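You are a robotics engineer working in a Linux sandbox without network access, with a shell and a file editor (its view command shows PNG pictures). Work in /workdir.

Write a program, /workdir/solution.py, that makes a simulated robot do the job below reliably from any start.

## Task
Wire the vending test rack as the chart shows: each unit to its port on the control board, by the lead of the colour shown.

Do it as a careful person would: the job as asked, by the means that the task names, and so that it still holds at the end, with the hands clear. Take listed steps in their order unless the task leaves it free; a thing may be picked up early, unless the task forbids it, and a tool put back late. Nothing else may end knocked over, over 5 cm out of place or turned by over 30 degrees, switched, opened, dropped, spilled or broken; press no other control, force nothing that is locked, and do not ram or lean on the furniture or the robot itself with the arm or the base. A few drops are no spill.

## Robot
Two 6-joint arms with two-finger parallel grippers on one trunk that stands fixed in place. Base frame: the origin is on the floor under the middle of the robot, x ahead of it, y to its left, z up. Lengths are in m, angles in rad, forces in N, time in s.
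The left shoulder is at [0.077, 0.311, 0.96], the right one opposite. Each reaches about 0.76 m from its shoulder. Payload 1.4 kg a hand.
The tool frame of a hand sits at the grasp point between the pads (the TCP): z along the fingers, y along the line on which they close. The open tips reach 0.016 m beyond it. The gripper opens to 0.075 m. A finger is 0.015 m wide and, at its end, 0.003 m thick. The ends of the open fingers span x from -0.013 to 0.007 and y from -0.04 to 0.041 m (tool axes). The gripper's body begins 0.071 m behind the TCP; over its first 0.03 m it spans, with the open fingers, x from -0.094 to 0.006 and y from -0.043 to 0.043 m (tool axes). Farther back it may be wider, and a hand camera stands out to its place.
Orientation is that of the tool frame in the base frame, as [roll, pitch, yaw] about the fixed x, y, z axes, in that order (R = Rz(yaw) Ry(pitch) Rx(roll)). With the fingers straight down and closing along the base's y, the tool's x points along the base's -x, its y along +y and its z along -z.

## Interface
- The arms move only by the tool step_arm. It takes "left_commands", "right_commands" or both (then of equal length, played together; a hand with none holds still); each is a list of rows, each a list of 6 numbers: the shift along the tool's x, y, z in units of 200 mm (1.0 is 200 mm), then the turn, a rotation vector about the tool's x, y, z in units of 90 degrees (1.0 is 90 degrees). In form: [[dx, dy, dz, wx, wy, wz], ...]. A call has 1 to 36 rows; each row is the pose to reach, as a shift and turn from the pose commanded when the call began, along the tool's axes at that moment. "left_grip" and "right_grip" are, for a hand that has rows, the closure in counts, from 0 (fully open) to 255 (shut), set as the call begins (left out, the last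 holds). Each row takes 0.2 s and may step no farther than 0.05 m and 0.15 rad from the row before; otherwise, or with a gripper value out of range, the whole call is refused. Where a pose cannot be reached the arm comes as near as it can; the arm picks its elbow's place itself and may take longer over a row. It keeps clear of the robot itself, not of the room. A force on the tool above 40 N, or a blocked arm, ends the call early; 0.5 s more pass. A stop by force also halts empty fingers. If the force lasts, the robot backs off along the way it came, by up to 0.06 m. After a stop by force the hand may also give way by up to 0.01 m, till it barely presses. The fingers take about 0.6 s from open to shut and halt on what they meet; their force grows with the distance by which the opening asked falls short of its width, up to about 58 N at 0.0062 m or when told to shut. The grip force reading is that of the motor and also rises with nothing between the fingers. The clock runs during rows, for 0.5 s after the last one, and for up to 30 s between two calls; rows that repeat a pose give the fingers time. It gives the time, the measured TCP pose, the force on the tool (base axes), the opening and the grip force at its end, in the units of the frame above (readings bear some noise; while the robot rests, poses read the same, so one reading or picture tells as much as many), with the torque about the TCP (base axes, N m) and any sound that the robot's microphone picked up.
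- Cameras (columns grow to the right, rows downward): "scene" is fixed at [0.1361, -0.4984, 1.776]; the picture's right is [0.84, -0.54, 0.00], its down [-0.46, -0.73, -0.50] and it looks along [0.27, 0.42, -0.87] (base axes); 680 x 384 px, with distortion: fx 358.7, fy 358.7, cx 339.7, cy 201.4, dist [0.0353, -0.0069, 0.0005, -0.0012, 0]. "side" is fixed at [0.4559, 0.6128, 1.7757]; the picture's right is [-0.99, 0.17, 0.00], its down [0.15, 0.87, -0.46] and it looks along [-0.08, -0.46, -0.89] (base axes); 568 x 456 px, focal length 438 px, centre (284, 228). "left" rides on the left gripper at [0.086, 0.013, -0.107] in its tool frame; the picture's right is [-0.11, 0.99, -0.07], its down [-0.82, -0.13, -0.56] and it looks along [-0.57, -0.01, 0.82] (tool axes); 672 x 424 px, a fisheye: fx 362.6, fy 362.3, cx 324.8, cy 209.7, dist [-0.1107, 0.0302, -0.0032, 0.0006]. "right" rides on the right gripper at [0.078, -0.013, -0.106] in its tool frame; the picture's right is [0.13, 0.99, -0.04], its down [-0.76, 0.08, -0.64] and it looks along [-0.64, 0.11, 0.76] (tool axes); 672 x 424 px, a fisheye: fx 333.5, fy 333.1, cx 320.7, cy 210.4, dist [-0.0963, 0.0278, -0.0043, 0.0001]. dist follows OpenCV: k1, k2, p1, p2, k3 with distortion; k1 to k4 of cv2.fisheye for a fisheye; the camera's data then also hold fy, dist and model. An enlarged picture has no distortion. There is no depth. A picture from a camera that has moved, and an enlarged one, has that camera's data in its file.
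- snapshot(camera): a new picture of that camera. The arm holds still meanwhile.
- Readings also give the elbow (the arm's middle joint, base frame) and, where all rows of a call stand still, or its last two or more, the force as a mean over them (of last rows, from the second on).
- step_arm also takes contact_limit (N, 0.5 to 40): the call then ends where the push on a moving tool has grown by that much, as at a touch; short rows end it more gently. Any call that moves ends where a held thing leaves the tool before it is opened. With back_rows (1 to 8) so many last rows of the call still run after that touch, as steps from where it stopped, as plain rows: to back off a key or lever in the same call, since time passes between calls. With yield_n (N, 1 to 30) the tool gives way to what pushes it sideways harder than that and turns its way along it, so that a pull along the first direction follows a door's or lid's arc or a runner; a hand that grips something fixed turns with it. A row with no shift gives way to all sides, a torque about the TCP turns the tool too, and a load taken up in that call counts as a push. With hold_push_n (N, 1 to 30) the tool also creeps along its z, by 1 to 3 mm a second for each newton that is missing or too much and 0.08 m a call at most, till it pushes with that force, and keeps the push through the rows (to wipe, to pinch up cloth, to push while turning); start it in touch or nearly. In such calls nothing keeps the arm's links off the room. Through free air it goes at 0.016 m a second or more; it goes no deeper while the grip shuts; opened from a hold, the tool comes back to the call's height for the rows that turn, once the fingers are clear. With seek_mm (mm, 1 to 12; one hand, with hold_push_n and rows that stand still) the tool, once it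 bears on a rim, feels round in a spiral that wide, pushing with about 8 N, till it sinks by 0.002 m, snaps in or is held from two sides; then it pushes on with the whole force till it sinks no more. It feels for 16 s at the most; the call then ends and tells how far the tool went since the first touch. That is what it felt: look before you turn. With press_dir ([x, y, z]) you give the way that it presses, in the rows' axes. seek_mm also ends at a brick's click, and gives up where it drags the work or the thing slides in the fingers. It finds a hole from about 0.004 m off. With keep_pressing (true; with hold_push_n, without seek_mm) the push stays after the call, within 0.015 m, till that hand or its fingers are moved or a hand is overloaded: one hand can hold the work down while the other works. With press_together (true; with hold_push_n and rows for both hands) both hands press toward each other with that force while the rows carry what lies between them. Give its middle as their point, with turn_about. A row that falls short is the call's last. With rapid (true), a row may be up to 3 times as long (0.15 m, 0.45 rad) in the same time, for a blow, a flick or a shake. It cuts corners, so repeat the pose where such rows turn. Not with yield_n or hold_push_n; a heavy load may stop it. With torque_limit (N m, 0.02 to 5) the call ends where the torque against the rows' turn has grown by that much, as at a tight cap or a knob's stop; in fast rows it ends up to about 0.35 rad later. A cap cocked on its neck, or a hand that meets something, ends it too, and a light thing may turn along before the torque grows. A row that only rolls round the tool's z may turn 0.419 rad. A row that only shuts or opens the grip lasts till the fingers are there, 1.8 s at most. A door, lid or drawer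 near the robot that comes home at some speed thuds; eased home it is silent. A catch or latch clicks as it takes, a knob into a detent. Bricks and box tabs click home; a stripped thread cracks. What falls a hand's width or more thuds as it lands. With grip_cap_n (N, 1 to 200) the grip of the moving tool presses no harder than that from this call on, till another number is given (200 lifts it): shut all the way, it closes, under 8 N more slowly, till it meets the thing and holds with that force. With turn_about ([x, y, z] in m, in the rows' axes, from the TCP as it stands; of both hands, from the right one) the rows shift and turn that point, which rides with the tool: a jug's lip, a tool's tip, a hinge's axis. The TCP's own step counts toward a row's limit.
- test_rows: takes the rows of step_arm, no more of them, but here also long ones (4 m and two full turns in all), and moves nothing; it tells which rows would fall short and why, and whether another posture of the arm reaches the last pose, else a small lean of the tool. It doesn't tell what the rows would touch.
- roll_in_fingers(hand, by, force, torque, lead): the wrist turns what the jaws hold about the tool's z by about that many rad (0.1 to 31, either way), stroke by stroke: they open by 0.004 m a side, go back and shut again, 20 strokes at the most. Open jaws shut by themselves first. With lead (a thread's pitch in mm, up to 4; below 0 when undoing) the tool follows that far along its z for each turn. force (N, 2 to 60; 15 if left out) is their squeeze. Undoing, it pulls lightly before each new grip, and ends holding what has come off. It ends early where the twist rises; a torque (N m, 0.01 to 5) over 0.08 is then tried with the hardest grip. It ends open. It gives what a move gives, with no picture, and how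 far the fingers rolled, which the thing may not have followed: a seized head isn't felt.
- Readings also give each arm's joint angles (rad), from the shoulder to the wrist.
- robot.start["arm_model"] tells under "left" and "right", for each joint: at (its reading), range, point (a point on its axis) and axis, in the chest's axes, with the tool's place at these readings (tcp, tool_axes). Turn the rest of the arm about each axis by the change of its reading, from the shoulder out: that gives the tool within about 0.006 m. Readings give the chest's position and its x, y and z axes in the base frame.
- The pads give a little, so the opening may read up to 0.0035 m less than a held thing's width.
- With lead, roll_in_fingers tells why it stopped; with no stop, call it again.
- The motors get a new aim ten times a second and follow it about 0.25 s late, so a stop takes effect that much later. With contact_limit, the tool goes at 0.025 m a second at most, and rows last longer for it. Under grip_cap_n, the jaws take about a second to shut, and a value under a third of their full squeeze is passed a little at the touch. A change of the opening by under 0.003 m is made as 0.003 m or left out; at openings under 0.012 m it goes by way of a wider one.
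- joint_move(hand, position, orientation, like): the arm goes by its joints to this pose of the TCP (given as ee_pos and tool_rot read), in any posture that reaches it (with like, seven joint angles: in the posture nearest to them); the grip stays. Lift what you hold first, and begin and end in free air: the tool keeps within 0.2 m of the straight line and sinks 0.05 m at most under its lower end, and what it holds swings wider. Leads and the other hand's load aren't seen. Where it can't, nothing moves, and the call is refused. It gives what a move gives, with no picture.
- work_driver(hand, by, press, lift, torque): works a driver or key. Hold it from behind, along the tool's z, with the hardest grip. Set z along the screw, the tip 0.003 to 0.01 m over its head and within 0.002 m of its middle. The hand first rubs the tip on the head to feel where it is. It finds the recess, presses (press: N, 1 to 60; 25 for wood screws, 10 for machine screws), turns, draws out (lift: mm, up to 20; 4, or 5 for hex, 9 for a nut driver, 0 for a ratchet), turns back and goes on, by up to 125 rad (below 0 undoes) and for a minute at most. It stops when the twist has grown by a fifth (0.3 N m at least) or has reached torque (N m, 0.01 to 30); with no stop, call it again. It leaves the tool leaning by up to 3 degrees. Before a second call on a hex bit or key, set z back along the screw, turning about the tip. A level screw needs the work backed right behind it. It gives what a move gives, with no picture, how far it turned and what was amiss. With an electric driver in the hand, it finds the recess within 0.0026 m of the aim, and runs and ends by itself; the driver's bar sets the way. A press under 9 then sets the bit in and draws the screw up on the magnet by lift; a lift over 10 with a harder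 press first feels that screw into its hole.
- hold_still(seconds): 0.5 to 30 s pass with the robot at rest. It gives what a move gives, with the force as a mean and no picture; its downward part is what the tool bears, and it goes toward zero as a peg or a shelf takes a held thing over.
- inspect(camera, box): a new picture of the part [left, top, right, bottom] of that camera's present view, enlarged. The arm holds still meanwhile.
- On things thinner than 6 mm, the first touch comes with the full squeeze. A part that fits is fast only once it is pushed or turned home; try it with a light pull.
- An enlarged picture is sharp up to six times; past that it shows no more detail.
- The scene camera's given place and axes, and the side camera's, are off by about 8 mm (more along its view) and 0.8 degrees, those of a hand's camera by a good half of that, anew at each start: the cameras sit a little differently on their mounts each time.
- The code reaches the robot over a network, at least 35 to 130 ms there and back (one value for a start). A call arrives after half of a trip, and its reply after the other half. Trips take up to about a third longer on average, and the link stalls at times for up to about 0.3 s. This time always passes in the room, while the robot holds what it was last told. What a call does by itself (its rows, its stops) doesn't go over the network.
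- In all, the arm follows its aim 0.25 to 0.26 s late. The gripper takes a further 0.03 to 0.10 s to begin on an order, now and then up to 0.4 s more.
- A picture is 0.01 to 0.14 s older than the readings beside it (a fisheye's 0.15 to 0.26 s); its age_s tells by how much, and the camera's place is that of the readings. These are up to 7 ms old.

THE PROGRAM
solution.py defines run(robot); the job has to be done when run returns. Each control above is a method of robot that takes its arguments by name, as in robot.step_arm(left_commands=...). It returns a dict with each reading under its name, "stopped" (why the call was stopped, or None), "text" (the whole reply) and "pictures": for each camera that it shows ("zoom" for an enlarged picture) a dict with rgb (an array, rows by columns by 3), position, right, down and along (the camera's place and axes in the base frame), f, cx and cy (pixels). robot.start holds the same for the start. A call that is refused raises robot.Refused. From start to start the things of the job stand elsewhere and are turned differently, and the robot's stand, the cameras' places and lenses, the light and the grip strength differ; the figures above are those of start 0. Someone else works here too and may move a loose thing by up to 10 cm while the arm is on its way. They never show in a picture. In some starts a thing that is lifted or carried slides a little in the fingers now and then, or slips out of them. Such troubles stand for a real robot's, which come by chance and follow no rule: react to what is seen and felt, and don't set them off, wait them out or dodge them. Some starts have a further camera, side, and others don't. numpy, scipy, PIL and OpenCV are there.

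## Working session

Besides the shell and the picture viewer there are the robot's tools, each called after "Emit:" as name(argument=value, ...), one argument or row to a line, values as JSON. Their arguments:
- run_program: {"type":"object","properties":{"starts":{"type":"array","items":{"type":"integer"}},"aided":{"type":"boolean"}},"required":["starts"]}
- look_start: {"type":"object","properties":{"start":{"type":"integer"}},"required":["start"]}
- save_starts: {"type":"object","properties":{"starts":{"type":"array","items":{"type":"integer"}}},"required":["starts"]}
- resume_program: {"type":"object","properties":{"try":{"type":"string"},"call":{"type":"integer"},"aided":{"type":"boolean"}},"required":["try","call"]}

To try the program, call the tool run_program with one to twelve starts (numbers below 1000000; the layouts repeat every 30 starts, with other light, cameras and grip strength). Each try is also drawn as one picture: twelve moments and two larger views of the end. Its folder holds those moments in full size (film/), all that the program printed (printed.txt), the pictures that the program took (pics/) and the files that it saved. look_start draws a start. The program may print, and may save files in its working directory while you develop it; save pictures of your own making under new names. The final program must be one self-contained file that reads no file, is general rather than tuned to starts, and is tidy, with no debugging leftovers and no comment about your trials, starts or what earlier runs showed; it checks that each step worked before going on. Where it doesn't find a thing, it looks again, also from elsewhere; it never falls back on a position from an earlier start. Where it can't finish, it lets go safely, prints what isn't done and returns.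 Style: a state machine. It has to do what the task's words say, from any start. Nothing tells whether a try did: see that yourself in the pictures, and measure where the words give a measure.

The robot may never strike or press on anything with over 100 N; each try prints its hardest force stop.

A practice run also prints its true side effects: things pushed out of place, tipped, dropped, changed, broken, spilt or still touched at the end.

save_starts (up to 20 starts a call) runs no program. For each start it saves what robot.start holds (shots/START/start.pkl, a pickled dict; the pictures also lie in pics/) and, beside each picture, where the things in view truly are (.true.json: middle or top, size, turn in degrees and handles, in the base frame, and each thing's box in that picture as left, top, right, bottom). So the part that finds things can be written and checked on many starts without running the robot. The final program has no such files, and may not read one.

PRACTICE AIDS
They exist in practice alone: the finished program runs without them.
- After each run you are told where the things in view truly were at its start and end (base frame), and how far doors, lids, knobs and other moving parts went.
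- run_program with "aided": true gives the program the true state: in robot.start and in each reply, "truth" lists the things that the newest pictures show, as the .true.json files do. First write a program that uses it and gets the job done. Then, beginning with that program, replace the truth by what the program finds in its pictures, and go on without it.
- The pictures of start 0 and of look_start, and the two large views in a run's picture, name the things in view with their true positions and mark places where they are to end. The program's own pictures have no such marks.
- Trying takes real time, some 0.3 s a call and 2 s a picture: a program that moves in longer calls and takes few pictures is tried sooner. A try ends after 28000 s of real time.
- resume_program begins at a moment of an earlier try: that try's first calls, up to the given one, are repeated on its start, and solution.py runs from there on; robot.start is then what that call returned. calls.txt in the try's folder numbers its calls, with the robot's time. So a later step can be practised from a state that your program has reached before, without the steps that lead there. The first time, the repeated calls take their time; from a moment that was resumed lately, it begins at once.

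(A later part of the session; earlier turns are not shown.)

```bash
cd /workdir && cat dev/p7_hand.py; cat dev/dbg.py; cat dev/stub_land.py; cat dev/stub_full.py
```

```text
# ---------------------------------------------------------------------------------------------- what a hand can do

HOIST_HEIGHT = 0.45
LIGHT_STRAIN, FIRM_STRAIN = 0.028, 0.055
SHORT_STROKE, LONG_STROKE = 0.011, 0.035
OVERVIEWS = ((-0.07, 0.16, 0.2, 0, 22), (-0.09, 0.05, 0.16, -10, 35), (-0.12, 0.24, 0.24, -20, 25))


def hold_at(lean):
    """The hand's pose against a plug that it holds by the rear of the body, with the fingertips off the table."""
    return pose([-0.016 * np.sin(lean), 0, 0.016 * np.cos(lean) - 0.0013], tool_axes(0, lean))


def twisted(yaw, tilt):
    """The offset of a grasp that is askew to its plug. The jaws will turn the plug, so they take it deeper."""
    askew = abs(np.sin(yaw))
    deeper = [0.005 * ramp(askew, 0.45, 0.75), 0, -0.0025 * ramp(askew, 0.3, 0.55)]
    return pose(rotation=rot(UP * yaw) @ rot(AHEAD * tilt)) @ pose(deeper)


class Grasp:
    def __init__(self, plug, twist, hold, opening):
        self.plug, self.twist, self.hold, self.opening, self.pitch = plug, twist, hold, opening, 0.0

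    def tool(self):
        plug = level(self.plug[:3, 3], heading_of(self.plug)) @ pose(rotation=rot(LEFT * self.pitch))
        return plug @ self.twist @ self.hold


class Hand(Arm):
    """An arm that knows the scene and keeps clear of it."""

    def __init__(self, robot, name, scene):
        super().__init__(robot, name)
        self.scene = scene
        self.hold = self.off_rack = None
        self.askew, self.failed_grasps = False, []

    @property
    def held(self):
        return self.tool @ inv(self.hold)

    def mirrored(self, x, y, z, heading, lean):
        """A pose given for the left hand (angles in degrees), as this hand takes it on its own side."""
        return self.within_reach(pose([x, self.side * y, z], tool_axes(self.side * heading * DEG, lean * DEG)))

    def way_to(self, target):
        """Waypoints to a pose that rise as far as it takes to pass over what is in the way."""
        ends, ways = np.array([self.aim, target]), []
        gaps = self.scene.room(self, ends, self.width)
        for height in (0, 0.08, 0.12, 0.16, 0.2, 0.25, 0.3):
            raised = [self.within_reach(shifted(T, UP * max(0, height - T[2, 3]))) for T in ends]
            poses = np.array(route([ends[0], *raised, target], 0.015))
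            from_ends = norm(poses[:, None, :3, 3] - ends[:, :3, 3])
            wanted = np.minimum(0.025, (gaps - 0.003 + 0.1 * from_ends).min(1))
            ways.append((min(0, (self.scene.room(self, poses, self.width) - wanted).min()), [*raised, target]))
            if ways[-1][0] == 0:
                break
        return max(ways, key=lambda way: way[0])[1]

    def travel(self, target, step=0.04, **options):
        for _ in range(2):
            self.move(*self.way_to(target), step=step, **options)
            if self.command_known:
                break
            self.restate()

    def park(self):
        place = self.base @ pose([0.28, 0.45 * self.side, 1.0], tool_axes(0, 20 * DEG))
        if norm(np.r_[difference(self.aim, place)]) > 0.05:
            self.travel(place)

    def sight_rack(self):
        """Places the hand against the rack anew. As the rack may have slid, all else is shifted alike in its frame."""
        rack = track_rack(self.look(np.array([0, np.clip(self.tool[1, 3], -0.22, 0.21), SOCKET_HEIGHT]), 0.75))
        if rack is None:
            rack = find_rack(self.picture([0, -0.2], 1.0))
        if rack is None:
            return False
        assumed, seen = self.tool[:3, 3], apply(inv(rack), self.tool[:3, 3])
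        change = level([*seen[:2], assumed[2]], -heading_of(rack)) @ pose(-assumed)
        self.scene.carry_over(change)
        self.partner.base = change @ self.partner.base
        self.base = shifted(change @ self.base, (seen - assumed)[2] * UP)
        return True

    def overlook_rack(self):
        for sight in OVERVIEWS:
            self.travel(self.mirrored(*sight), width=OPEN, rest=1)
            if self.sight_rack():
                return True
        return False

    def close_up(self, plug):
        distance = norm(plug[:3, 3] - (self.tool @ self.mount)[:3, 3])
        return self.look(plug[:3, 3], np.clip(0.04 / distance, 0.16, 0.3))

    def confirm(self, lead, plug, reach=0.015):
        """A closer look at a plug that should lie about here. Gives its pose and how sure that is."""
        guesses = [level([*plug[:2, 3], PLUG_HEIGHT], heading_of(plug) + turn * DEG) for turn in (0, -15, 15)]
        return lying_plug(self.close_up(plug), lead.colour, lead.shape, guesses, reach)

    def plan_grasp(self, plug, width, leans, yaws, goals, tilts):
        """The best grasp on a plug with which the hand can bring it to a goal (the earlier ones are preferred),
        and that goal; or None. Grasps like those that have failed are shunned."""
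        holds, others = np.array([hold_at(lean * DEG) for lean in leans]), self.scene.others(plug)
        ends = (np.array(goals) @ holds[:, None]).reshape(-1, 4, 4)
        served = (self.solve(ends)[1] & (self.scene.room(self, ends, width) > 0.001)).reshape(len(holds), -1)
        choices = np.array(list(itertools.product(np.flatnonzero(served.any(1)), yaws, tilts)))
        if not len(choices):
            return None
        for opening in width + np.array([0.022, 0.013]):
            grasps = [Grasp(plug, twisted(yaw * DEG, tilt * DEG), holds[k], opening) for k, yaw, tilt in choices]
            tools = np.array([grasp.tool() for grasp in grasps])
            room = np.min([self.scene.room(self, [shifted(T, UP * rise) for T in tools], opening, others)
                           for rise in (0, 0.01, 0.02, 0.03, 0.045, 0.06)], 0)
            goal = served.argmax(1)[choices[:, 0]]
            askew = np.abs(wrap(2 * choices[:, 1] * DEG)) / 2 + np.abs(choices[:, 2]) * DEG
            cost = 0.1 * choices[:, 0] + askew + 0.3 * goal + 2 * (np.abs(choices[:, 1]) > 90)
            cost = cost - 80 * np.minimum(room, 0.014) + 0.5 * ~self.solve(tools, 0.1)[1]
            for failed in self.failed_near(plug):
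                cost += np.exp(-(norm(rotvec(tools[:, :3, :3] @ failed[:3, :3].T)) / 0.2) ** 2)
            cost[(room < 0.004) | ~self.solve(tools, 0.045)[1]] = np.inf
            if np.isfinite(cost.min()):
                return grasps[np.argmin(cost)], goals[goal[np.argmin(cost)]]
        return None

    def refit(self, grasp, plug):
        """Fits a grasp to where its plug is now seen, following the plug's pitch as far as there is room."""
        grasp.plug = plug
        for grasp.pitch in np.linspace(-np.arcsin(plug[2, 0]), 0, 5):
            if self.scene.room(self, [grasp.tool()], grasp.opening)[0] > 0.003 and self.solve([grasp.tool()])[1][0]:
                break

    def failed_near(self, plug):
        return [tool for tool in self.failed_grasps if norm((tool - plug)[:2, 3]) < 0.02]

    def has_plug(self, shape):
        """By the opening. Taken askew, a plug may be held corner to corner."""
        return 0.0105 < self.width < np.hypot(shape.width, 2 * BODY_HALF * self.askew) + 0.0015

    def lift_plug(self, shape):
        """Raises the plug that was just gripped. If its nose is under the rack's rim, that is drawn out first."""
        backs = np.arange(0, 0.035, 0.004)[:, None] * -self.held[:3, 0] * [1, 1, 0]
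        back = backs[np.argmax(box_distance(apply(self.held, shape.tip) + backs, np.eye(4), RACK_PARTS) > 0.012)]
        self.move(shifted(self.aim, back), shifted(self.aim, back + 0.03 * UP - 0.008 * self.held[:3, 0]), step=0.015)

    def measure_hold(self, lead):
        """Looks how the plug sits in the fingers. False if it is not seen there."""
        if not self.has_plug(lead.shape):
            return False
        view = self.close_up(self.held)
        plug, score = held_plug(view, lead.colour, lead.shape, self.held)
        if score < 0.42 or filling(view, lead.colour, lead.shape, plug) < 0.25:
            return False
        self.hold = inv(plug) @ self.tool
        return True

    def can_insert(self):
        """The plug sits so that fingers, gripper and camera stay clear when it goes home."""
        return self.hold[0, 3] < -0.003 and 31 * DEG < np.arcsin(self.hold[0, 2]) < 54 * DEG

    def pull(self, *waypoints, strain=LIGHT_STRAIN):
        """Draws a lead along in short stages. False, with the cable eased, as soon as it holds the hand back."""
        eased = self.aim
        for stage in route([self.aim, *waypoints], 0.03):
            if self.move(stage, step=0.025) or self.lag > strain:
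                self.move(eased, step=0.025)
                return False
            eased = stage if self.lag < LIGHT_STRAIN else eased
        return True

    def press(self, plug, force, sideways=0.0):
        """Pushes the held plug ahead with this force. Bearing down as well keeps the rack's ends from sliding,
        and the arm's aim near the hand."""
        too_much = force * (0.5 + 0.5 * abs(plug[1, 3]) / FOOT_Y) - self.scene.sliding_force
        least = max(0.1 * force * (force > 9) + 0.25 * min(force, 0), too_much / FOOT_FRICTION)
        for down in np.arange(least, least + 13):
            angles = self.loaded(plug @ self.hold, plug[:3, 3] + BODY_HALF * AHEAD, [force, sideways, -down])
            if norm((self.true_pose(angles)[0] - self.tool)[:3, 3]) < 0.16 or down > 0.55 * force:
                break
        return self.drive([(self.command + angles) / 2, angles, angles])

    def stroke_table(self, places):
        """Runs the inner fingertip of the open hand over the table through these places, if there is room.
        On its side the hand reaches farther."""
        places = [T[:3, 3] for T in [pose(places[0]), *route([pose(place) for place in places], 0.01)]]
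        tip = np.array([0.006, -self.side * OPEN / 2, 0.016])
        for tilt, least_lean in ((0, 22), (50, 7), (60, 7), (70, 1)):
            turns = np.array(list(itertools.product(range(-105, 106, 3), range(least_lean, 47, 3), [self.side * tilt])))
            turned = np.array([pose(rotation=tool_axes(*turn)) @ pose(-tip) for turn in turns * DEG])
            paths = np.array([pose(place) for place in places]) @ turned[:, None]
            poses = paths.reshape(-1, 4, 4)
            room = (self.scene.room(self, poses, OPEN) * self.solve(poses, 0.045)[1]).reshape(len(paths), -1).min(1)
            if room.max() > 0.002:
                path = paths[np.argmax(room)]
                self.travel(shifted(path[0], 0.03 * UP), width=OPEN)
                if self.settle(shifted(path[0], 0.004 * UP), 0.003):
                    self.drive([self.loaded(T, place, -2 * UP) for T, place in zip(path, places)])
                self.move(shifted(self.aim, 0.05 * UP), step=0.02)
                return

    def first_reached(self, poses, margin):
        reached = self.solve(poses, margin)[1]
        return poses[np.argmax(reached) if reached.any() else -1]

    def tip_rack(self, way, stroke=SHORT_STROKE):
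        """Pushes a unit's face up and away with one pad (1), or draws it nearer by its top's rear edge (-1),
        till two of the rack's feet are just off the table."""
        if way > 0:
            contact, width, gap, most = np.array([0.003, OPEN / 2 * -self.side, 0.016]), OPEN, -0.02, 25
            touches = [pose(FRONT_TOPS[self.name], tool_axes(-self.side * np.pi / 2, 0, self.side * lean * DEG))
                       for lean in (32, 38, 44)]
        else:
            contact, width, gap, most = np.array([0.006, 0, -0.012]), 0.012, 0.012, 31
            touches = [pose(REAR_TOPS[self.name], tool_axes(0, lean * DEG, 30 * DEG)) for lean in range(14, 45, 3)]
        self.off_rack = self.first_reached([shifted(T, gap * AHEAD) @ pose(-contact) for T in touches], 0.12)
        upward = 0.55 if way > 0 else min(0.3, np.tan(36 * DEG - np.arcsin(self.off_rack[0, 2])))
        self.travel(shifted(self.off_rack, 0.04 * UP), width=width)
        self.move(self.off_rack, shifted(self.off_rack, -1.5 * gap * AHEAD), step=0.012, rest=1)
        touch = shifted(self.off_rack, (self.tool - self.off_rack)[0, 3] * AHEAD)
        force, gone = 6.0, 0.0
        while True:
            tipped = np.clip(gone - 0.0004 * force, 0, 0.045)
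            enough = tipped > stroke or force > most or norm(difference(self.tool, self.aim)[1]) > 0.56
            push = (1 - tipped / 0.075 - 0.05 * enough) * np.array([way * force, 0, min(upward * force, force - 5)])
            target = shifted(touch, [way * (gone + 0.002), 0, min(0.7 * tipped, 0.0085 + 0.2 * stroke)])
            if self.drive([self.loaded(target, apply(target, contact), push)]) or enough:
                return
            before, gone = gone, way * (apply(self.tool, contact) - apply(touch, contact))[0]
            force += gone - before < 0.002

    def lower_rack(self):
        if self.off_rack is not None:
            self.drive(np.linspace(self.command, self.solve([self.off_rack], 0.01)[0][0], 18))
            self.off_rack = None
            self.move(shifted(self.aim, 0.06 * UP), step=0.02)
            self.overlook_rack()
            self.park()

    def aloft(self, x, y):
        """A pose high over this place on the hand's own side, leant forward as far as it takes to reach it."""
        poses = [pose([x, self.side * y, HOIST_HEIGHT]) @ hold_at(lean * DEG) for lean in range(40, 71, 5)]
        return self.within_reach(self.first_reached(poses, 0.03))

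    def in_socket(self, lead, socket):
        """The pose of this lead's plug in a socket, or None if none is seen there."""
        view, home = self.close_up(seat(socket)), seat(socket)
        guesses = [shifted(home, -AHEAD * out) for out in (0, 0.004, 0.008)]
        score, plug = match_plug(view, lead.colour, lead.shape, guesses, 0.003)
        plug, support = fit_plug(view, lead.colour, lead.shape, plug, home, np.r_[0.01, 0.001, 1e-4, [0.02] * 3])
        return plug if min(score, support) > 0.3 and filling(view, lead.colour, lead.shape, plug) > 0.4 else None

    def let_go(self, retreat):
        self.grip(min(OPEN, self.width + 0.014))
        self.hold, self.askew = None, False
        self.move(shifted(self.aim, retreat), step=0.015, rest=1)


from harness import *
import core,functools,traceback
from core import *
from exp import true_rack,true_plugs
def fmt(x):
    if isinstance(x,np.ndarray) and x.shape==(4,4): return show(x)
    if isinstance(x,(tuple,list)): return '('+', '.join(map(fmt,x))+')'
    if isinstance(x,(float,np.floating)): return '%.2f'%x
    if isinstance(x,Grasp): return f'twist {show(x.twist)[10:]} hold {show(x.hold)} open {x.opening:.3f} plug {show(x.plug)}'
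    return str(x)
def spy(cls,name,extra=lambda s,*a:''):
    f=getattr(cls,name)
    @functools.wraps(f)
    def g(s,*a,**k):
        r=f(s,*a,**k);print('     ',name,fmt(r),extra(s,*a));return r
    setattr(cls,name,g)
spy(Hand,'confirm');spy(Hand,'plan_grasp');spy(Hand,'in_socket');spy(Hand,'measure_hold',lambda s,*a:f'w {s.width} {fmt(s.hold)}')
spy(Arm,'centre_camera',lambda s,*a:np.round((s.mount-s.given_mount)[:3,3]*1e3,1));spy(Arm,'calibrate',lambda s,*a:fmt(inv(s.base)))
spy(Hand,'sight_rack',lambda s,*a:'W '+fmt(inv(s.base)) if s.hold is None else fmt(s.held))
spy(Hand,'press',lambda s,p,f,*a:f'F {f} {'snap'*s.snaps} read {np.round(s.force,1)} enc {fmt(s.held)} w {s.width}')
_r=Arm.read
def read(s,reply):
    _r(s,reply);s.force=s.base[:3,:3]@reply[s.name+'_contact_force']
Arm.read=read
_d=Arm.drive
def drive(s,*a,**k):
    r=_d(s,*a,**k)
    if r or s.robot.last.get('heard'): print('      !!',s.name,r,s.robot.last.get('heard'),fmt(s.tool),np.round(s.force,1))
    fr=sys._getframe(1)
    if fr.f_code.co_name in('tip_rack','tug') and fr.f_locals['force']>8:print('      ',fr.f_code.co_name,fr.f_locals['force'],np.round(s.tool[:3,3]*1e3,1),'lag %.3f'%s.lag,np.round(s.force),s.width)
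    return r
spy(Hand,'pull',lambda s,*a:np.round(s.tool[:3,3]*1e3));spy(Arm,'settle',lambda s,T,w:np.round((s.tool-T)[:3,3]*1e3,1))
Arm.drive=drive
_fp=core.find_plugs
def fp(view,colour,shape,scene):
    r=_fp(view,colour,shape,scene);fr=sys._getframe(1)
    if fr.f_code.co_name=='check_landing':
        robot=fr.f_locals['hand'].robot;print('      landed',fmt(r[:2]),'TRUE',fmt(true_plugs(robot.truth,colour,true_rack([robot.rack]))) if robot.rack else '')
    return r
core.find_plugs=fp
def save(job,state):
    os.makedirs('st',exist_ok=True);robot=job.hands[0].robot
    for h in job.hands:h.robot=None
    pickle.dump((job,state.__name__),open(f'st/{robot.n:04d}.pkl','wb'))
    for h in job.hands:h.robot=robot
def loop(job,state,stop=lambda job,state:False):
    robot=job.hands[0].robot;t0=time.time();last=-1
    while state and not stop(job,state):
        tr=''
        if robot.rack and job.lead: tr=fmt(true_plugs(robot.truth,job.lead.colour,true_rack([robot.rack])))
        print(f'[{robot.n}] t={robot.clock:.0f} rt={time.time()-t0:.0f}',state.__name__.upper(),job.lead and job.lead.colour,job.socket,tr if state.__name__ in('plan','enter','choose_lead','check','drag','put_back') else '')
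        if robot.n!=last: save(job,state)
        last=robot.n
        try: state=state()
        except Exception: traceback.print_exc(file=sys.stdout);break
    print('END',sorted(job.scene.filled),len(job.scene.filled))
def run(robot,stop=lambda job,state:False):
    sys.stdout=open('out.txt','w',1)
    job=Job(Proxy(robot));loop(job,job.calibrate,stop)
def patch(job):
    if not hasattr(job,'latched'):
        job.latched=set(job.scene.filled);job.repushes=dict.fromkeys(SOCKETS,0)
        for h in job.hands:h.snaps=0;h.failed_grasps=[]
    for h in job.hands:h.__dict__.setdefault('off_rack',None);h.__dict__.setdefault('askew',False);h.__dict__.setdefault('thuds',0);h.__dict__.setdefault('command_known',True)
    job.hands[1].partner,job.hands[0].partner=job.hands;job.scene.__dict__.setdefault('sliding_force',14)
    for l in job.leads:l.__dict__.setdefault('tippings',0);l.__dict__.setdefault('caught',False);l.__dict__.setdefault('relandings',0);l.__dict__.setdefault('landing',np.array([-0.02,0.24]));l.__dict__.setdefault('propped',False)
    return job
def restore(robot,run,n):
    sys.stdout=open('out.txt','w',1)
    job,name=pickle.load(open(f'/workdir/runs/{run}/st/{n:04d}.pkl','rb'));robot=Proxy(robot,n)
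    for h in job.hands:h.robot=robot
    return patch(job),getattr(job,name,None)
import sys,glob
sys.path.insert(0,'/workdir/dev')
import dbg,core,numpy as np
from dbg import *
def run(robot):
    run_,n=min([('076_start1',238,256),('076_start38',292,350),('076_start68',297,330),('076_start68',499,559)],key=lambda c:abs(c[2]-robot.start['clock']))[:2]
    job,state=dbg.restore(robot,run_,n);hand=job.hand;R=hand.robot;lead=job.lead
    def tr(tag,find=False):
        v=hand.look(np.array([-.075,hand.side*.25,0]),.7)
        print(tag,fmt([p for p in true_plugs(R.truth,lead.colour,true_rack([R.rack])) if norm((p-hand.held)[:3,3])>.02]),fmt(find_plugs(v,lead.colour,lead.shape,job.scene)[:2]) if find else '')
    x,y=-.02,.28*hand.side
    for z,lean,yy in((.14,8,.30),(.10,15,.31),(.17,8,.29)):
        hand.move(hand.aloft(x,abs(y)),step=.02,rest=5)
        hand.move(hand.within_reach(pose([x-.035,y,.24])@hold_at(40*DEG)),step=.012)
        low=hand.within_reach(pose([-.07,yy*hand.side,z])@hold_at(40*DEG))
        hand.move(low,step=.02,rest=1);tr(f'{z} level')
        hand.move(hand.within_reach(pose(low[:3,3],tool_axes(0,lean*DEG))),rest=1);tr(f'{z} lean {lean}',True)
        hand.move(low)
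        hand.move(shifted(job.goal,.03*UP)@hand.hold,step=.02,rest=1);tr('final')
import sys,time
sys.path.insert(0,'/workdir/dev')
import dbg,core
def run(robot):
    t=time.time(); dbg.run(robot,lambda job,state:time.time()-t>3000)
```

```bash
cd /workdir && cat runs/077_start1/out.txt | cut -c1-260; cat runs/078_start38/out.txt | cut -c1-260; ls runs/077_start1 runs/077_start1/v | head -40; sed -n '/^def find_plugs/,/^def /p' dev/p4_plug.py; cat dev/harness.py; du -sh runs; df -h . | tail -1; nproc
```

```text
0.14 level ([-113.9  290.9    9. ] rpy[ 0.  0. -9.]) 
0.14 lean 8 ([-113.9  290.9    9. ] rpy[  0.   0. -51.]) (([-117.2  291.1    8.4] rpy[91.3  2.4 -7.1], 0.99))
final ([-50.8 237.7   7. ] rpy[ 0.  0. 17.]) 
0.1 level ([-117.  290.   10.] rpy[ 0.  0. -5.]) 
0.1 lean 15 ([-113.1  286.9   10. ] rpy[ 0.  0. -2.]) (([-117.5  287.5    9.4] rpy[89.4  2.1 -2. ], 0.99))
final ([-61.3 223.    7. ] rpy[0. 0. 9.]) 
0.17 level ([-110.3  281.8    9. ] rpy[  0.   0. -83.]) 
0.17 lean 8 ([-110.3  281.8   10. ] rpy[   0.    0. -102.]) (([-113.8  283.4    8.2] rpy[ 91.    2.8 -11.5], 0.98))
final ([-58.8 235.9   7. ] rpy[ 0.  0. 16.]) 
0.14 level ([-23.9 222.7   7. ] rpy[ 0.  0. 18.]) 
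0.14 lean 8 ([-23.9 221.7   7. ] rpy[ 0.  0. 16.]) (([-26.8 222.1   9.8] rpy[ 0.9  3.5 14.1], 0.94))
final ([-23.9 221.7   7. ] rpy[ 0.  0. 16.]) 
0.1 level ([-23.6 205.7   7. ] rpy[0. 0. 7.]) 
0.1 lean 15 ([-23.6 205.7   7. ] rpy[0. 0. 7.]) (([-26.5 206.    9.2] rpy[0.1 0.  7.7], 0.87))
final ([-23.6 205.7   7. ] rpy[0. 0. 7.]) 
0.17 level ([-68. 229.   9.] rpy[ 0.  0. 26.]) 
0.17 lean 8 ([-62.  226.1   9. ] rpy[ 0.  0. -6.]) (([-62.8 225.5   8.2] rpy[91.8  2.8 12.2], 0.96))
final ([-23.7 212.7   7. ] rpy[ 0.  0. 18.]) 
runs/077_start1:
calls.txt
film
film.png
log.pkl
out.txt
pics
printed.txt
solution.py
v

runs/077_start1/v:
0242_l_tr.pkl
0244_l_tr.pkl
0247_l_tr.pkl
0251_l_tr.pkl
0253_l_tr.pkl
0256_l_tr.pkl
0260_l_tr.pkl
0262_l_tr.pkl
0265_l_tr.pkl
def find_plugs(view, colour, shape, scene):
    """The plugs of one colour that lie on the table, the surest first, each with how sure it is."""
    grid = np.moveaxis(np.mgrid[-0.35:0.5:0.002, -0.8:0.8:0.002, 0.009:1:1][..., 0], 0, -1)
    pixels = view.project(grid)
    plan = sample(view.tint(colour, 1.0), pixels)
    blobs = cv2.GaussianBlur(cv2.morphologyEx(plan, cv2.MORPH_TOPHAT, np.ones((23, 23))), (0, 0), 2.5)
    peaks = (blobs == cv2.dilate(blobs, np.ones((9, 9)))) & (blobs > 0.35) & view.holds(pixels, 8)
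    places = grid[peaks][np.argsort(-blobs[peaks])]
    found = [lying_plug(view, colour, shape, [level(place, turn * DEG) for turn in range(0, 360, 20)], 0.006)
             for place in places[scene.on_bare_table(places) & ~scene.hidden(view, places)][:14] - 0.002 * UP]
    return distinct([(plug, sureness) for plug, sureness in found if sureness > LIKELY])


def distinct(found):
import sys,pickle,time,os,json,numpy as np,cv2
sys.path.insert(0,'/workdir/dev')
import core
np.set_printoptions(precision=4,suppress=True,linewidth=170)
class Proxy:
    def __init__(s,robot,n=0):
        s.r=robot;s.clock=0;s.start=robot.start;s.Refused=robot.Refused;s.n=n;s.truth=robot.start.get('truth');s.log=open('log.pkl','wb');s.last=None;s.rack=([t for t in s.truth or [] if 'rack' in t['name']]+[None])[0]
    def __getattr__(s,name):
        def f(**k):
            t=time.time();o=getattr(s.r,name)(**k);s.n+=1;s.last=o;s.clock=o.get('clock',s.clock)
            if o.get('truth'):
                s.truth=o['truth']
                for u in s.truth:
                    if 'rack' in u['name']: s.rack=u
            pickle.dump((s.n,name,k,{a:b for a,b in o.items() if a!='pictures'},time.time()-t),s.log);s.log.flush()
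            return o
        return f
_look=core.Arm.picture
def look(self,*a,**k):
    v=_look(self,*a,**k);os.makedirs('v',exist_ok=True)
    fr=sys._getframe(1)
    while fr.f_code.co_name in('look','close_up'):fr=fr.f_back
    tag=fr.f_code.co_name
    v.tag=f'{self.robot.n:04d}_{self.name[0]}_{tag}'
    pickle.dump(dict(png=cv2.imencode('.png',v.rgb.astype(np.uint8))[1],f=v.f,c=v.centre,camera=v.camera,tool=self.tool,reading=self.reading,mount=self.mount,width=self.width,base=self.base,angles=self.angles,truth=self.robot.last.get('truth')),open(f'v/{v.tag}.pkl','wb'))
    return v
core.Arm.picture=look
def loadview(f):
    d=pickle.load(open(f,'rb'));v=core.View(dict(rgb=cv2.imdecode(d['png'],1),f=d['f'],cx=d['c'][0],cy=d['c'][1]),d['camera']);v.d=d;v.tag=f;return v
def loadlog(run):
    L=[];f=open(run+'/log.pkl','rb')
    while 1:
        try:L.append(pickle.load(f))
        except Exception: return L
def montage(ims,cols,out,sc=1,labels=None):
    ims=[cv2.resize(np.clip(i,0,255).astype(np.uint8),None,fx=sc,fy=sc,interpolation=cv2.INTER_AREA if sc<1 else cv2.INTER_CUBIC) for i in ims]
    H=max(i.shape[0] for i in ims);W=max(i.shape[1] for i in ims);M=np.zeros((H*((len(ims)+cols-1)//cols),W*cols,3),np.uint8)
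    for k,i in enumerate(ims):
        if i.ndim==2:i=np.dstack([i]*3)
        if labels:
            cv2.putText(i,str(labels[k]),(3,14),0,.5,(0,0,0),3);cv2.putText(i,str(labels[k]),(3,14),0,.5,(0,255,255),1)
        M[k//cols*H:k//cols*H+i.shape[0],k%cols*W:k%cols*W+i.shape[1]]=i
    cv2.imwrite(out,M[:,:,::-1])
def show(T): return f"{np.round(T[:3,3]*1000,1)} rpy{np.round(np.degrees(core.Rotation.from_matrix(T[:3,:3]).as_euler('xyz')),1)}"
def crop(v,P,shape,size=330,half=.03,col=(0,255,0),others=()):
    c=v.project(P[:3,3]);k=size/(2*half*v.scale(P[:3,3]))
    M=np.array([[-k,0,size/2+k*c[0]],[0,-k,size/2+k*c[1]]])
    im=np.clip(cv2.warpAffine(v.rgb,M,(size,size),flags=cv2.INTER_CUBIC),0,255).astype(np.uint8)
    for T,cl in [(P,col)]+list(others):
        for p in core.plug_outline(v,shape,T)[1]:
            q=M@np.r_[p,1];cv2.circle(im,(int(q[0]*16),int(q[1]*16)),12,cl,-1,cv2.LINE_AA,4)
    return im

def save_arms(arms,*extra,name='arms.pkl'):
    robot=arms[0].robot
    for a in arms: a.robot=None
    pickle.dump((arms,robot.n,extra),open(name,'wb'));print('saved at call',robot.n)
    for a in arms: a.robot=robot
def load_arms(robot,run,name='arms.pkl'):
    arms,n,extra=pickle.load(open(f'/workdir/runs/{run}/{name}','rb'));robot=Proxy(robot,n)
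    for a in arms: a.robot=robot
    return (robot,arms)+tuple(extra)
1.4G	runs
/dev/vda        252G  3.5G   78G   5% /
2
```

```bash
cd /workdir && cat dev/p4_plug.py dev/p6_scene.py
```

```text
# ---------------------------------------------------------------------------------------------- the plugs

BODY_HALF = 0.013
PLUG_HEIGHT = 0.007
PLUG_BOX = np.array([[[-0.03, -0.009, -0.007], [0.025, 0.009, 0.007]]])
CABLE_RADIUS = 0.002
ATTITUDES = ((0 * UP, 0, 0), (16 * DEG * LEFT, 0.003, 0.06), (90 * DEG * AHEAD, 0.002, 0.12))
LIKELY, SURE = 0.35, 0.56
HUES = {"yellow": 105 * DEG, "green": 38 * DEG, "blue": -60 * DEG, "red": 182 * DEG}


def rings(*sections):
    turns = np.linspace(0, 2 * np.pi, 36, endpoint=False)
    return np.array([[x, radius * np.cos(turn), radius * np.sin(turn)] for x, radius in sections for turn in turns])


def rounded_box(half, radius):
    bulges = unit(np.array([way for way in itertools.product((0, 1, 2), repeat=3) if 2 in way], float))
    signs = np.array(list(itertools.product((-1, 1), repeat=3)))
    return (signs[:, None] * (np.array(half) - radius + radius * bulges)).reshape(-1, 3)


class Shape:
    """A kind of plug. Its frame is in the middle of the body, with x toward the nose."""

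    def __init__(self, is_round, width, nose, body):
        self.is_round, self.width, self.nose, self.body = is_round, width, nose, body
        self.boot = rings((-0.013, 0.0042), (-0.0235, 0.0027))
        self.tip = np.array([BODY_HALF + nose, 0, 0])


CABLE_ROOT = rings((-0.0235, CABLE_RADIUS))
FLAT = Shape(False, 0.018, 0.012, rounded_box([BODY_HALF, 0.009, 0.007], 0.002))
ROUND = Shape(True, 0.014, 0.0095, rings((-0.013, 0.006), (-0.012, 0.007), (0.012, 0.007), (0.013, 0.006)))


def outline(view, vertices, frame, count):
    """Evenly spaced points of a convex part that lie on its outline: in its frame, in the picture, and normals."""
    pixels = view.project(vertices, frame)
    hull = cv2.convexHull(pixels.astype(np.float32), returnPoints=False)[:, 0]
    hull = np.r_[hull, hull[0]]
    sides = np.diff(pixels[hull], axis=0)
    lengths = np.r_[0, np.cumsum(norm(sides))]
    places = (np.arange(count) + 0.5) / count * lengths[-1]
    points = np.stack([np.interp(places, lengths, column) for column in vertices[hull].T], 1)
    along = unit(sides[np.clip(np.searchsorted(lengths, places) - 1, 0, len(sides) - 1)])
    return points, view.project(points, frame), along[:, ::-1] * [1, -1]


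def beyond(pixels, rim, normals):
    """How far pixels lie outside an outline (below zero: inside)."""
    return (pixels @ normals.T - (rim * normals).sum(1)).max(-1)


def tint(rgb, colour):
    """A measure that rises by about one from the table to a lead of this colour."""
    r, g, b = np.moveaxis(np.log(rgb + 12), -1, 0)
    if colour == "yellow":
        off_hue = np.maximum(1.05 * np.expm1(r - g), 2 * (g - r) - 0.15)
        return 4 * np.maximum(-np.expm1(b - g) - off_hue, -0.05) + 0.3 * r
    if colour == "blue":
        return 3 * np.clip(np.minimum(g - r + 0.5 * (b - g), 2 * (b - g)), -0.1, 0.5)
    if colour == "green":
        return 2.5 * np.clip(g - np.maximum(r, 2 * b - g), -0.1, 0.6)
    if colour == "red":
        return 2.5 * (r - g)
    if colour == "table":
        return np.clip(r - (g + b) / 2, 0.05, 0.3)
    if colour == "white":
        return 2.5 * np.minimum(np.minimum(r, g), b)
    return -1.5 * np.maximum(np.maximum(r, g), b)


def plug_outline(view, shape, plug):
    """The visible outline of body and boot: model points, pixels, normals, and which belong to the boot."""
    body, boot = outline(view, shape.body, plug, 64), outline(view, shape.boot, plug, 28)
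    points, pixels, normals = outline(view, CABLE_ROOT, plug, 20)
    from_behind = apply(inv(plug), view.camera[:3, 3])[0] < -BODY_HALF
    scale = view.scale(plug[:3, 3])
    noseward = unit(body[1].mean(0) - boot[1].mean(0))
    visible = np.r_[(beyond(body[1], *boot[1:]) > 0.0003 * scale) | ~from_behind,
                    ((beyond(boot[1], *body[1:]) > 0.0003 * scale) | from_behind)
                    & ((boot[2] @ noseward > -0.75) | ~from_behind),
                    (normals @ noseward > 0.3) & from_behind]
    on_boot = np.arange(len(visible)) >= len(body[0])
    root = points, pixels, -normals
    return [np.concatenate(parts)[visible] for parts in zip(body, boot, root)] + [on_boot[visible]]


def match_plug(view, colour, shape, guesses, reach, boot_share=0.35):
    """Slides each guess over the picture, up to reach either way. Gives the best score (0 to 1) and its pose."""
    scale = view.scale(guesses[0][:3, 3])
    images = view.tint(colour, 0.0005 * scale), view.tint("black", 0.0005 * scale)
    steps = np.arange(-reach, reach + 1e-6, 0.0015)
    shifts = np.stack(np.meshgrid(steps, steps), -1).reshape(-1, 1, 2) * scale
    best = (-np.inf, guesses[0])
    for guess in guesses:
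        _, pixels, normals, on_boot = plug_outline(view, shape, guess)
        score = 0
        for image, part, weight in zip(images, (~on_boot, on_boot), (1 - boot_share, boot_share)):
            inner, outer = (sample(image, (pixels + side * scale * normals)[part][::2] + shifts)
                            for side in (-0.0016, 0.0016))
            score = score + weight * np.clip(inner - outer, -0.3, 1).sum(1) / max(inner.shape[1], 7)
        if score.max() > best[0]:
            ray = view.rays(view.project(guess[:3, 3]) + shifts[np.argmax(score), 0])
            best = (score.max(), pose(view.camera[:3, 3] + ray * view.f / scale, guess[:3, :3]))
    return best


def fit_plug(view, colour, shape, plug, expected, spread, spans=(0.002, 0.0015, 0.001, 0.0006, 0.0005)):
    """Fits the outline to the picture's edges, starting from plug and held to the expected pose within spread
    (in its own axes). Gives the pose and the share of the outline that lies on edges."""
    scale = view.scale(plug[:3, 3])
    for span in spans:
        points, pixels, normals, on_boot = plug_outline(view, shape, plug)
        reach, blur = max(1.5, span * scale), max(0.7, 0.00015 * scale)
        offsets, heights = np.where(on_boot, find_steps(view.tint("black"), pixels, normals, reach, blur),
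                                    find_steps(view.tint(colour), pixels, normals, reach, blur))
        if span < 0.001:
            offsets, heights = find_steps(view.rgb / 60, pixels, normals, reach, blur)
        found = pixels + offsets[:, None] * normals
        use = view.holds(pixels) & (heights > 0.12)

        def residuals(step):
            return ((view.project(points[use], nudged(plug, step)) - found[use]) * normals[use]).sum(1)

        def priors(step):
            return np.r_[difference(np.eye(4), inv(expected) @ nudged(plug, step))] / spread

        step, errors = robust_fit(residuals, priors, 6, reach / 2.5)
        plug = nudged(plug, step)
    return plug, (1 - ramp(np.abs(errors) / max(0.8, 0.0002 * scale), 0.5, 1.5)).sum() / len(points)


def held_plug(view, colour, shape, expected):
    """A plug in the fingers, seen from behind: first its rear, then its pitch about the rear by the far edges."""
    starts = [match_plug(view, colour, shape, [expected], 0.009, boot_share)[1] for boot_share in (0.35, 0.8)]
    plug, _ = max((fit_plug(view, colour, shape, start, expected, np.r_[0.01, 0.004, 0.01, 0.03, 0.04, 0.02])
                   for start in starts), key=lambda fit: fit[1])
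    fits = []
    for pitch in np.arange(-18, 19, 2) * DEG:
        start = plug @ pose(-BODY_HALF * AHEAD, rot(LEFT * pitch)) @ pose(BODY_HALF * AHEAD)
        fit, support = fit_plug(view, colour, shape, start, start, np.r_[0.01, 0.002, 0.004, 0.03, 0.03, 0.01],
                                (0.0007, 0.0005, 0.0003))
        fits.append((support - 0.35 * abs(pitch), fit))
    return max(fits, key=lambda fit: fit[0])[::-1]


def filling(view, colour, shape, plug):
    """The share of the body's outline that is filled with this colour."""
    _, rim, _ = outline(view, shape.body, plug, 20)
    inside, around = (rim.mean(0) + (rim - rim.mean(0)) * np.reshape(sizes, (-1, 1, 1))
                      for sizes in ([0.2, 0.45, 0.7], [1.5, 1.8]))
    r, g, b = np.moveaxis(sample(view.rgb, inside) + 12, -1, 0)
    if colour in HUES:
        right_hue = np.abs(wrap(np.arctan2(g - b, g - r) - HUES[colour])) < 28 * DEG
    else:
        right_hue = np.hypot(g - b, g - r) < 0.28 * g
    image = view.tint(colour)
    filled = right_hue & (sample(image, inside) > np.percentile(sample(image, around), 35) + 0.2)
    beside_boot = beyond(inside, *outline(view, shape.boot, plug, 12)[1:]) > 0
    return np.average(filled, weights=beside_boot + 0.2)


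def ridge(view, colour, places, across):
    """How far a cable of this colour stands out at these places from what lies to both sides of it."""
    left, middle, right = (sample(view.tint(colour), view.project(places + side * across))
                           for side in (0.005, 0, -0.005))
    return (middle - np.maximum(left, right)) * view.holds(view.project(places))


def tail(view, colour, plug):
    """How clearly (0 to 1) a cable leaves the rear of a level plug, straight or bent."""
    lengths, bends = np.meshgrid(np.arange(0.004, 0.019, 0.002), np.arange(-80, 81, 10))
    places = apply(plug, np.stack([-0.0235 - lengths, bends * lengths ** 2 / 2, -5 * lengths ** 2], -1))
    return ramp(ridge(view, colour, places, plug[:3, 1]), 0.05, 0.4).mean(1).max()


def lying_plug(view, colour, shape, guesses, reach):
    """The plug that lies near one of these level poses (flat, nose down or on edge), and how sure that is (0 to 1)."""
    score, guess = match_plug(view, colour, shape, guesses, reach)
    if score < 0.3 or filling(view, colour, shape, guess) < 0.55:
        return guess, 0.0
    reverse = guess @ pose(rotation=rot(UP * np.pi))
    if tail(view, colour, reverse) > 0.25 + 2 * tail(view, colour, guess):
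        guess = match_plug(view, colour, shape, [reverse], 0.009)[1]
    fits = []
    for tilt, rise, rarity in ATTITUDES[:3 - shape.is_round]:
        starts = [guess @ pose(rotation=rot(UP * turn * DEG) @ rot(tilt)) for turn in range(-16, 17, 8)]
        plug = match_plug(view, colour, shape, starts, 0.0045)[1]
        plug[:3, 3] = view.at_height(view.project(plug[:3, 3]), PLUG_HEIGHT + rise)
        plug, support = fit_plug(view, colour, shape, plug, plug, np.r_[0.005, 0.005, 0.005, 0.15, 0.1, 0.3])
        score = min(match_plug(view, colour, shape, [plug], 0)[0], 2 * filling(view, colour, shape, plug) - 0.9)
        fits.append((support - rarity, plug, min(score, support + 0.15)))
    return max(fits, key=lambda fit: fit[0])[1:]


def find_plugs(view, colour, shape, scene):
    """The plugs of one colour that lie on the table, the surest first, each with how sure it is."""
    grid = np.moveaxis(np.mgrid[-0.35:0.5:0.002, -0.8:0.8:0.002, 0.009:1:1][..., 0], 0, -1)
    pixels = view.project(grid)
    plan = sample(view.tint(colour, 1.0), pixels)
    blobs = cv2.GaussianBlur(cv2.morphologyEx(plan, cv2.MORPH_TOPHAT, np.ones((23, 23))), (0, 0), 2.5)
    peaks = (blobs == cv2.dilate(blobs, np.ones((9, 9)))) & (blobs > 0.35) & view.holds(pixels, 8)
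    places = grid[peaks][np.argsort(-blobs[peaks])]
    found = [lying_plug(view, colour, shape, [level(place, turn * DEG) for turn in range(0, 360, 20)], 0.006)
             for place in places[scene.on_bare_table(places) & ~scene.hidden(view, places)][:14] - 0.002 * UP]
    return distinct([(plug, sureness) for plug, sureness in found if sureness > LIKELY])


def distinct(found):
    kept = []
    for plug, sureness in sorted(found, key=lambda item: -item[1]):
        if all(norm(plug[:3, 3] - other[:3, 3]) > 0.018 for other, _ in kept):
            kept.append((plug, sureness))
    return kept


def trace_cable(views, colour, plug, scene):
    """Points along the cable that leaves a lying plug, 5 mm apart, as far as these views show it. They may cross
    the table's rim, but not follow it."""
    paths = apply(plug, [[[-0.027, 0, 0]]]) * [1, 1, 0] + CABLE_RADIUS * UP
    headings, scores = np.array([heading_of(plug) + np.pi]), np.zeros(1)
    turns = np.arange(-30, 31, 6) * DEG
    best, best_score = paths[0], 0.0
    for _ in range(50):
        tried = (headings[:, None] + turns).ravel()
        ahead = np.stack([np.cos(tried), np.sin(tried), 0 * tried], 1)
        places = np.repeat(paths[:, -1], len(turns), 0) + 0.005 * ahead
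        shown = np.max([np.clip(ridge(view, colour, places, np.cross(UP, ahead)), 0, 4) * ~scene.hidden(view, places)
                        for view in views], 0)
        inside, before = scene.inside_edge(places), scene.inside_edge(places - 0.005 * ahead)
        shown *= (inside > -0.04) & ((np.abs(inside) > 0.012) | (np.abs(inside - before) > 0.002))
        totals = (scores[:, None] - 1.5 * turns ** 2).ravel() + np.tanh(1.2 * shown) + 0.05 * shown - 0.35
        order = np.argsort(-totals)
        order = order[np.sort(np.unique(np.c_[places / 0.001, tried / 0.1][order].round(), True, axis=0)[1])[:40]]
        paths = np.concatenate([paths[order // len(turns)], places[order, None]], 1)
        headings, scores = tried[order], totals[order]
        if scores[0] > best_score:
            best, best_score = paths[0], scores[0]
        elif scores[0] < best_score - 2.5:
            break
    return best


# ---------------------------------------------------------------------------------------------- room for the hand

FINGER_PROFILE = np.array([[-0.094, -0.070], [-0.094, -0.061], [-0.077, -0.057], [-0.057, -0.047], [-0.040, -0.033],
                           [-0.023, -0.015], [-0.013, 0], [0, 0.016], [0.006, 0.016], [0.006, 0], [0.006, -0.02],
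                           [0.006, -0.045], [0.006, -0.070]])
FINGER_BACK = np.array([[x, z] for z, front in ((-0.066, -0.09), (-0.054, -0.065), (-0.04, -0.04), (-0.025, -0.025))
                        for x in np.arange(-0.007, front, -0.013)])


def hand_spheres(arm, width):
    """Middles (in the tool's frame) and radii of spheres that stand for fingers, gripper body and camera."""
    profile = np.concatenate([FINGER_PROFILE, (FINGER_PROFILE[1:] + FINGER_PROFILE[:-1]) / 2, FINGER_BACK])
    fingers = [[x, sign * (width / 2 + np.interp(-z, [-0.016, 0, 0.06], [0.003, 0.006, 0.025])), z, 0]
               for x, z in profile for sign in (-1, 1)]
    body = itertools.product((-0.072, -0.044, -0.016), (-0.022, 0.022), (-0.093, -0.125), [0.024])
    wrist = [[-0.044, 0, z, 0.04] for z in (-0.16, -0.2, -0.24)] + [[-0.135, 0, -0.17, 0.055]]
    camera = np.linspace([*apply(arm.mount, [0, 0, -0.02]), 0.024], [0, 0, -0.13, 0.012], 5)
    spheres = np.array([*fingers, *body, *wrist, *camera])
    return spheres[:, :3], spheres[:, 3]


def box_distance(points, frame, boxes):
    """The distance from each point to the nearest of these boxes (below zero: inside it)."""
    local = apply(inv(frame), points).astype(np.float32)
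    nearest = np.inf
    for low, high in boxes.astype(np.float32):
        out = np.maximum(low - local, local - high)
        nearest = np.minimum(nearest, norm(np.maximum(out, 0)) + np.minimum(out.max(-1), 0))
    return nearest


def seat(socket):
    """The pose of a plug that is home in this socket."""
    return pose([-BODY_HALF, SOCKETS[socket], SOCKET_HEIGHT])


class Scene:
    """What is known of the things round the rack."""

    def __init__(self):
        self.chart = None
        self.table_middle, self.table_radius = np.zeros(3), 1.0
        self.loose = {colour: [] for colour in INKS}
        self.filled, self.sliding_force = set(), SLIDING_FORCE

    def fixtures(self):
        chart = [] if self.chart is None else [(self.chart, CHART_SHEET)]
        return [(np.eye(4), RACK_PARTS), *chart, *[(seat(socket), PLUG_BOX) for socket in self.filled]]

    def others(self, plug):
        return [other for plugs in self.loose.values() for other in plugs if other is not plug]

    def inside_edge(self, places):
        return self.table_radius - norm((places - self.table_middle)[..., :2])

    def on_bare_table(self, places):
        return (self.inside_edge(places) > 0) & (box_distance(places, np.eye(4), RACK_PARTS) > 0.004)

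    def under_cable(self, place, but):
        """Whether the cable from a filled socket, other than these, runs over this place."""
        return place[0] < 0 and any(abs(place[1] - SOCKETS[socket]) < 0.036 for socket in self.filled - set(but))

    def hidden(self, view, places):
        """Which places are behind the rack or the chart as this camera sees them."""
        hidden = np.zeros(len(places), bool)
        for frame, boxes in self.fixtures():
            local = apply(inv(frame), places)[:, None]
            sight = apply(inv(frame), view.camera[:3, 3]) - local
            crossings = (boxes.transpose(1, 0, 2)[:, None] - local) / np.where(sight == 0, 1e-9, sight)
            hidden |= (np.maximum(crossings.min(0).max(-1), 0) < np.minimum(crossings.max(0).min(-1), 1)).any(1)
        return hidden

    def room(self, arm, poses, width, plugs=()):
        """The gap between the hand, at each of these poses, and the rack, the chart and the plugs."""
        middles, radii = hand_spheres(arm, width)
        poses = np.asarray(poses)
        points = middles @ poses[:, :3, :3].transpose(0, 2, 1) + poses[:, None, :3, 3]
        things = self.fixtures() + [(plug, PLUG_BOX) for plug in plugs]
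        gaps = [box_distance(points, *thing) for thing in things] + [points[..., 2] + 0.02 * (radii == 0)]
        return (np.min(gaps, 0) - radii).min(1)

    def carry_over(self, change):
        """Moves all that is known into the frame of a rack that stands elsewhere."""
        self.chart = None if self.chart is None else change @ self.chart
        self.table_middle = apply(change, self.table_middle)
        self.loose = {colour: [change @ plug for plug in plugs] for colour, plugs in self.loose.items()}
```

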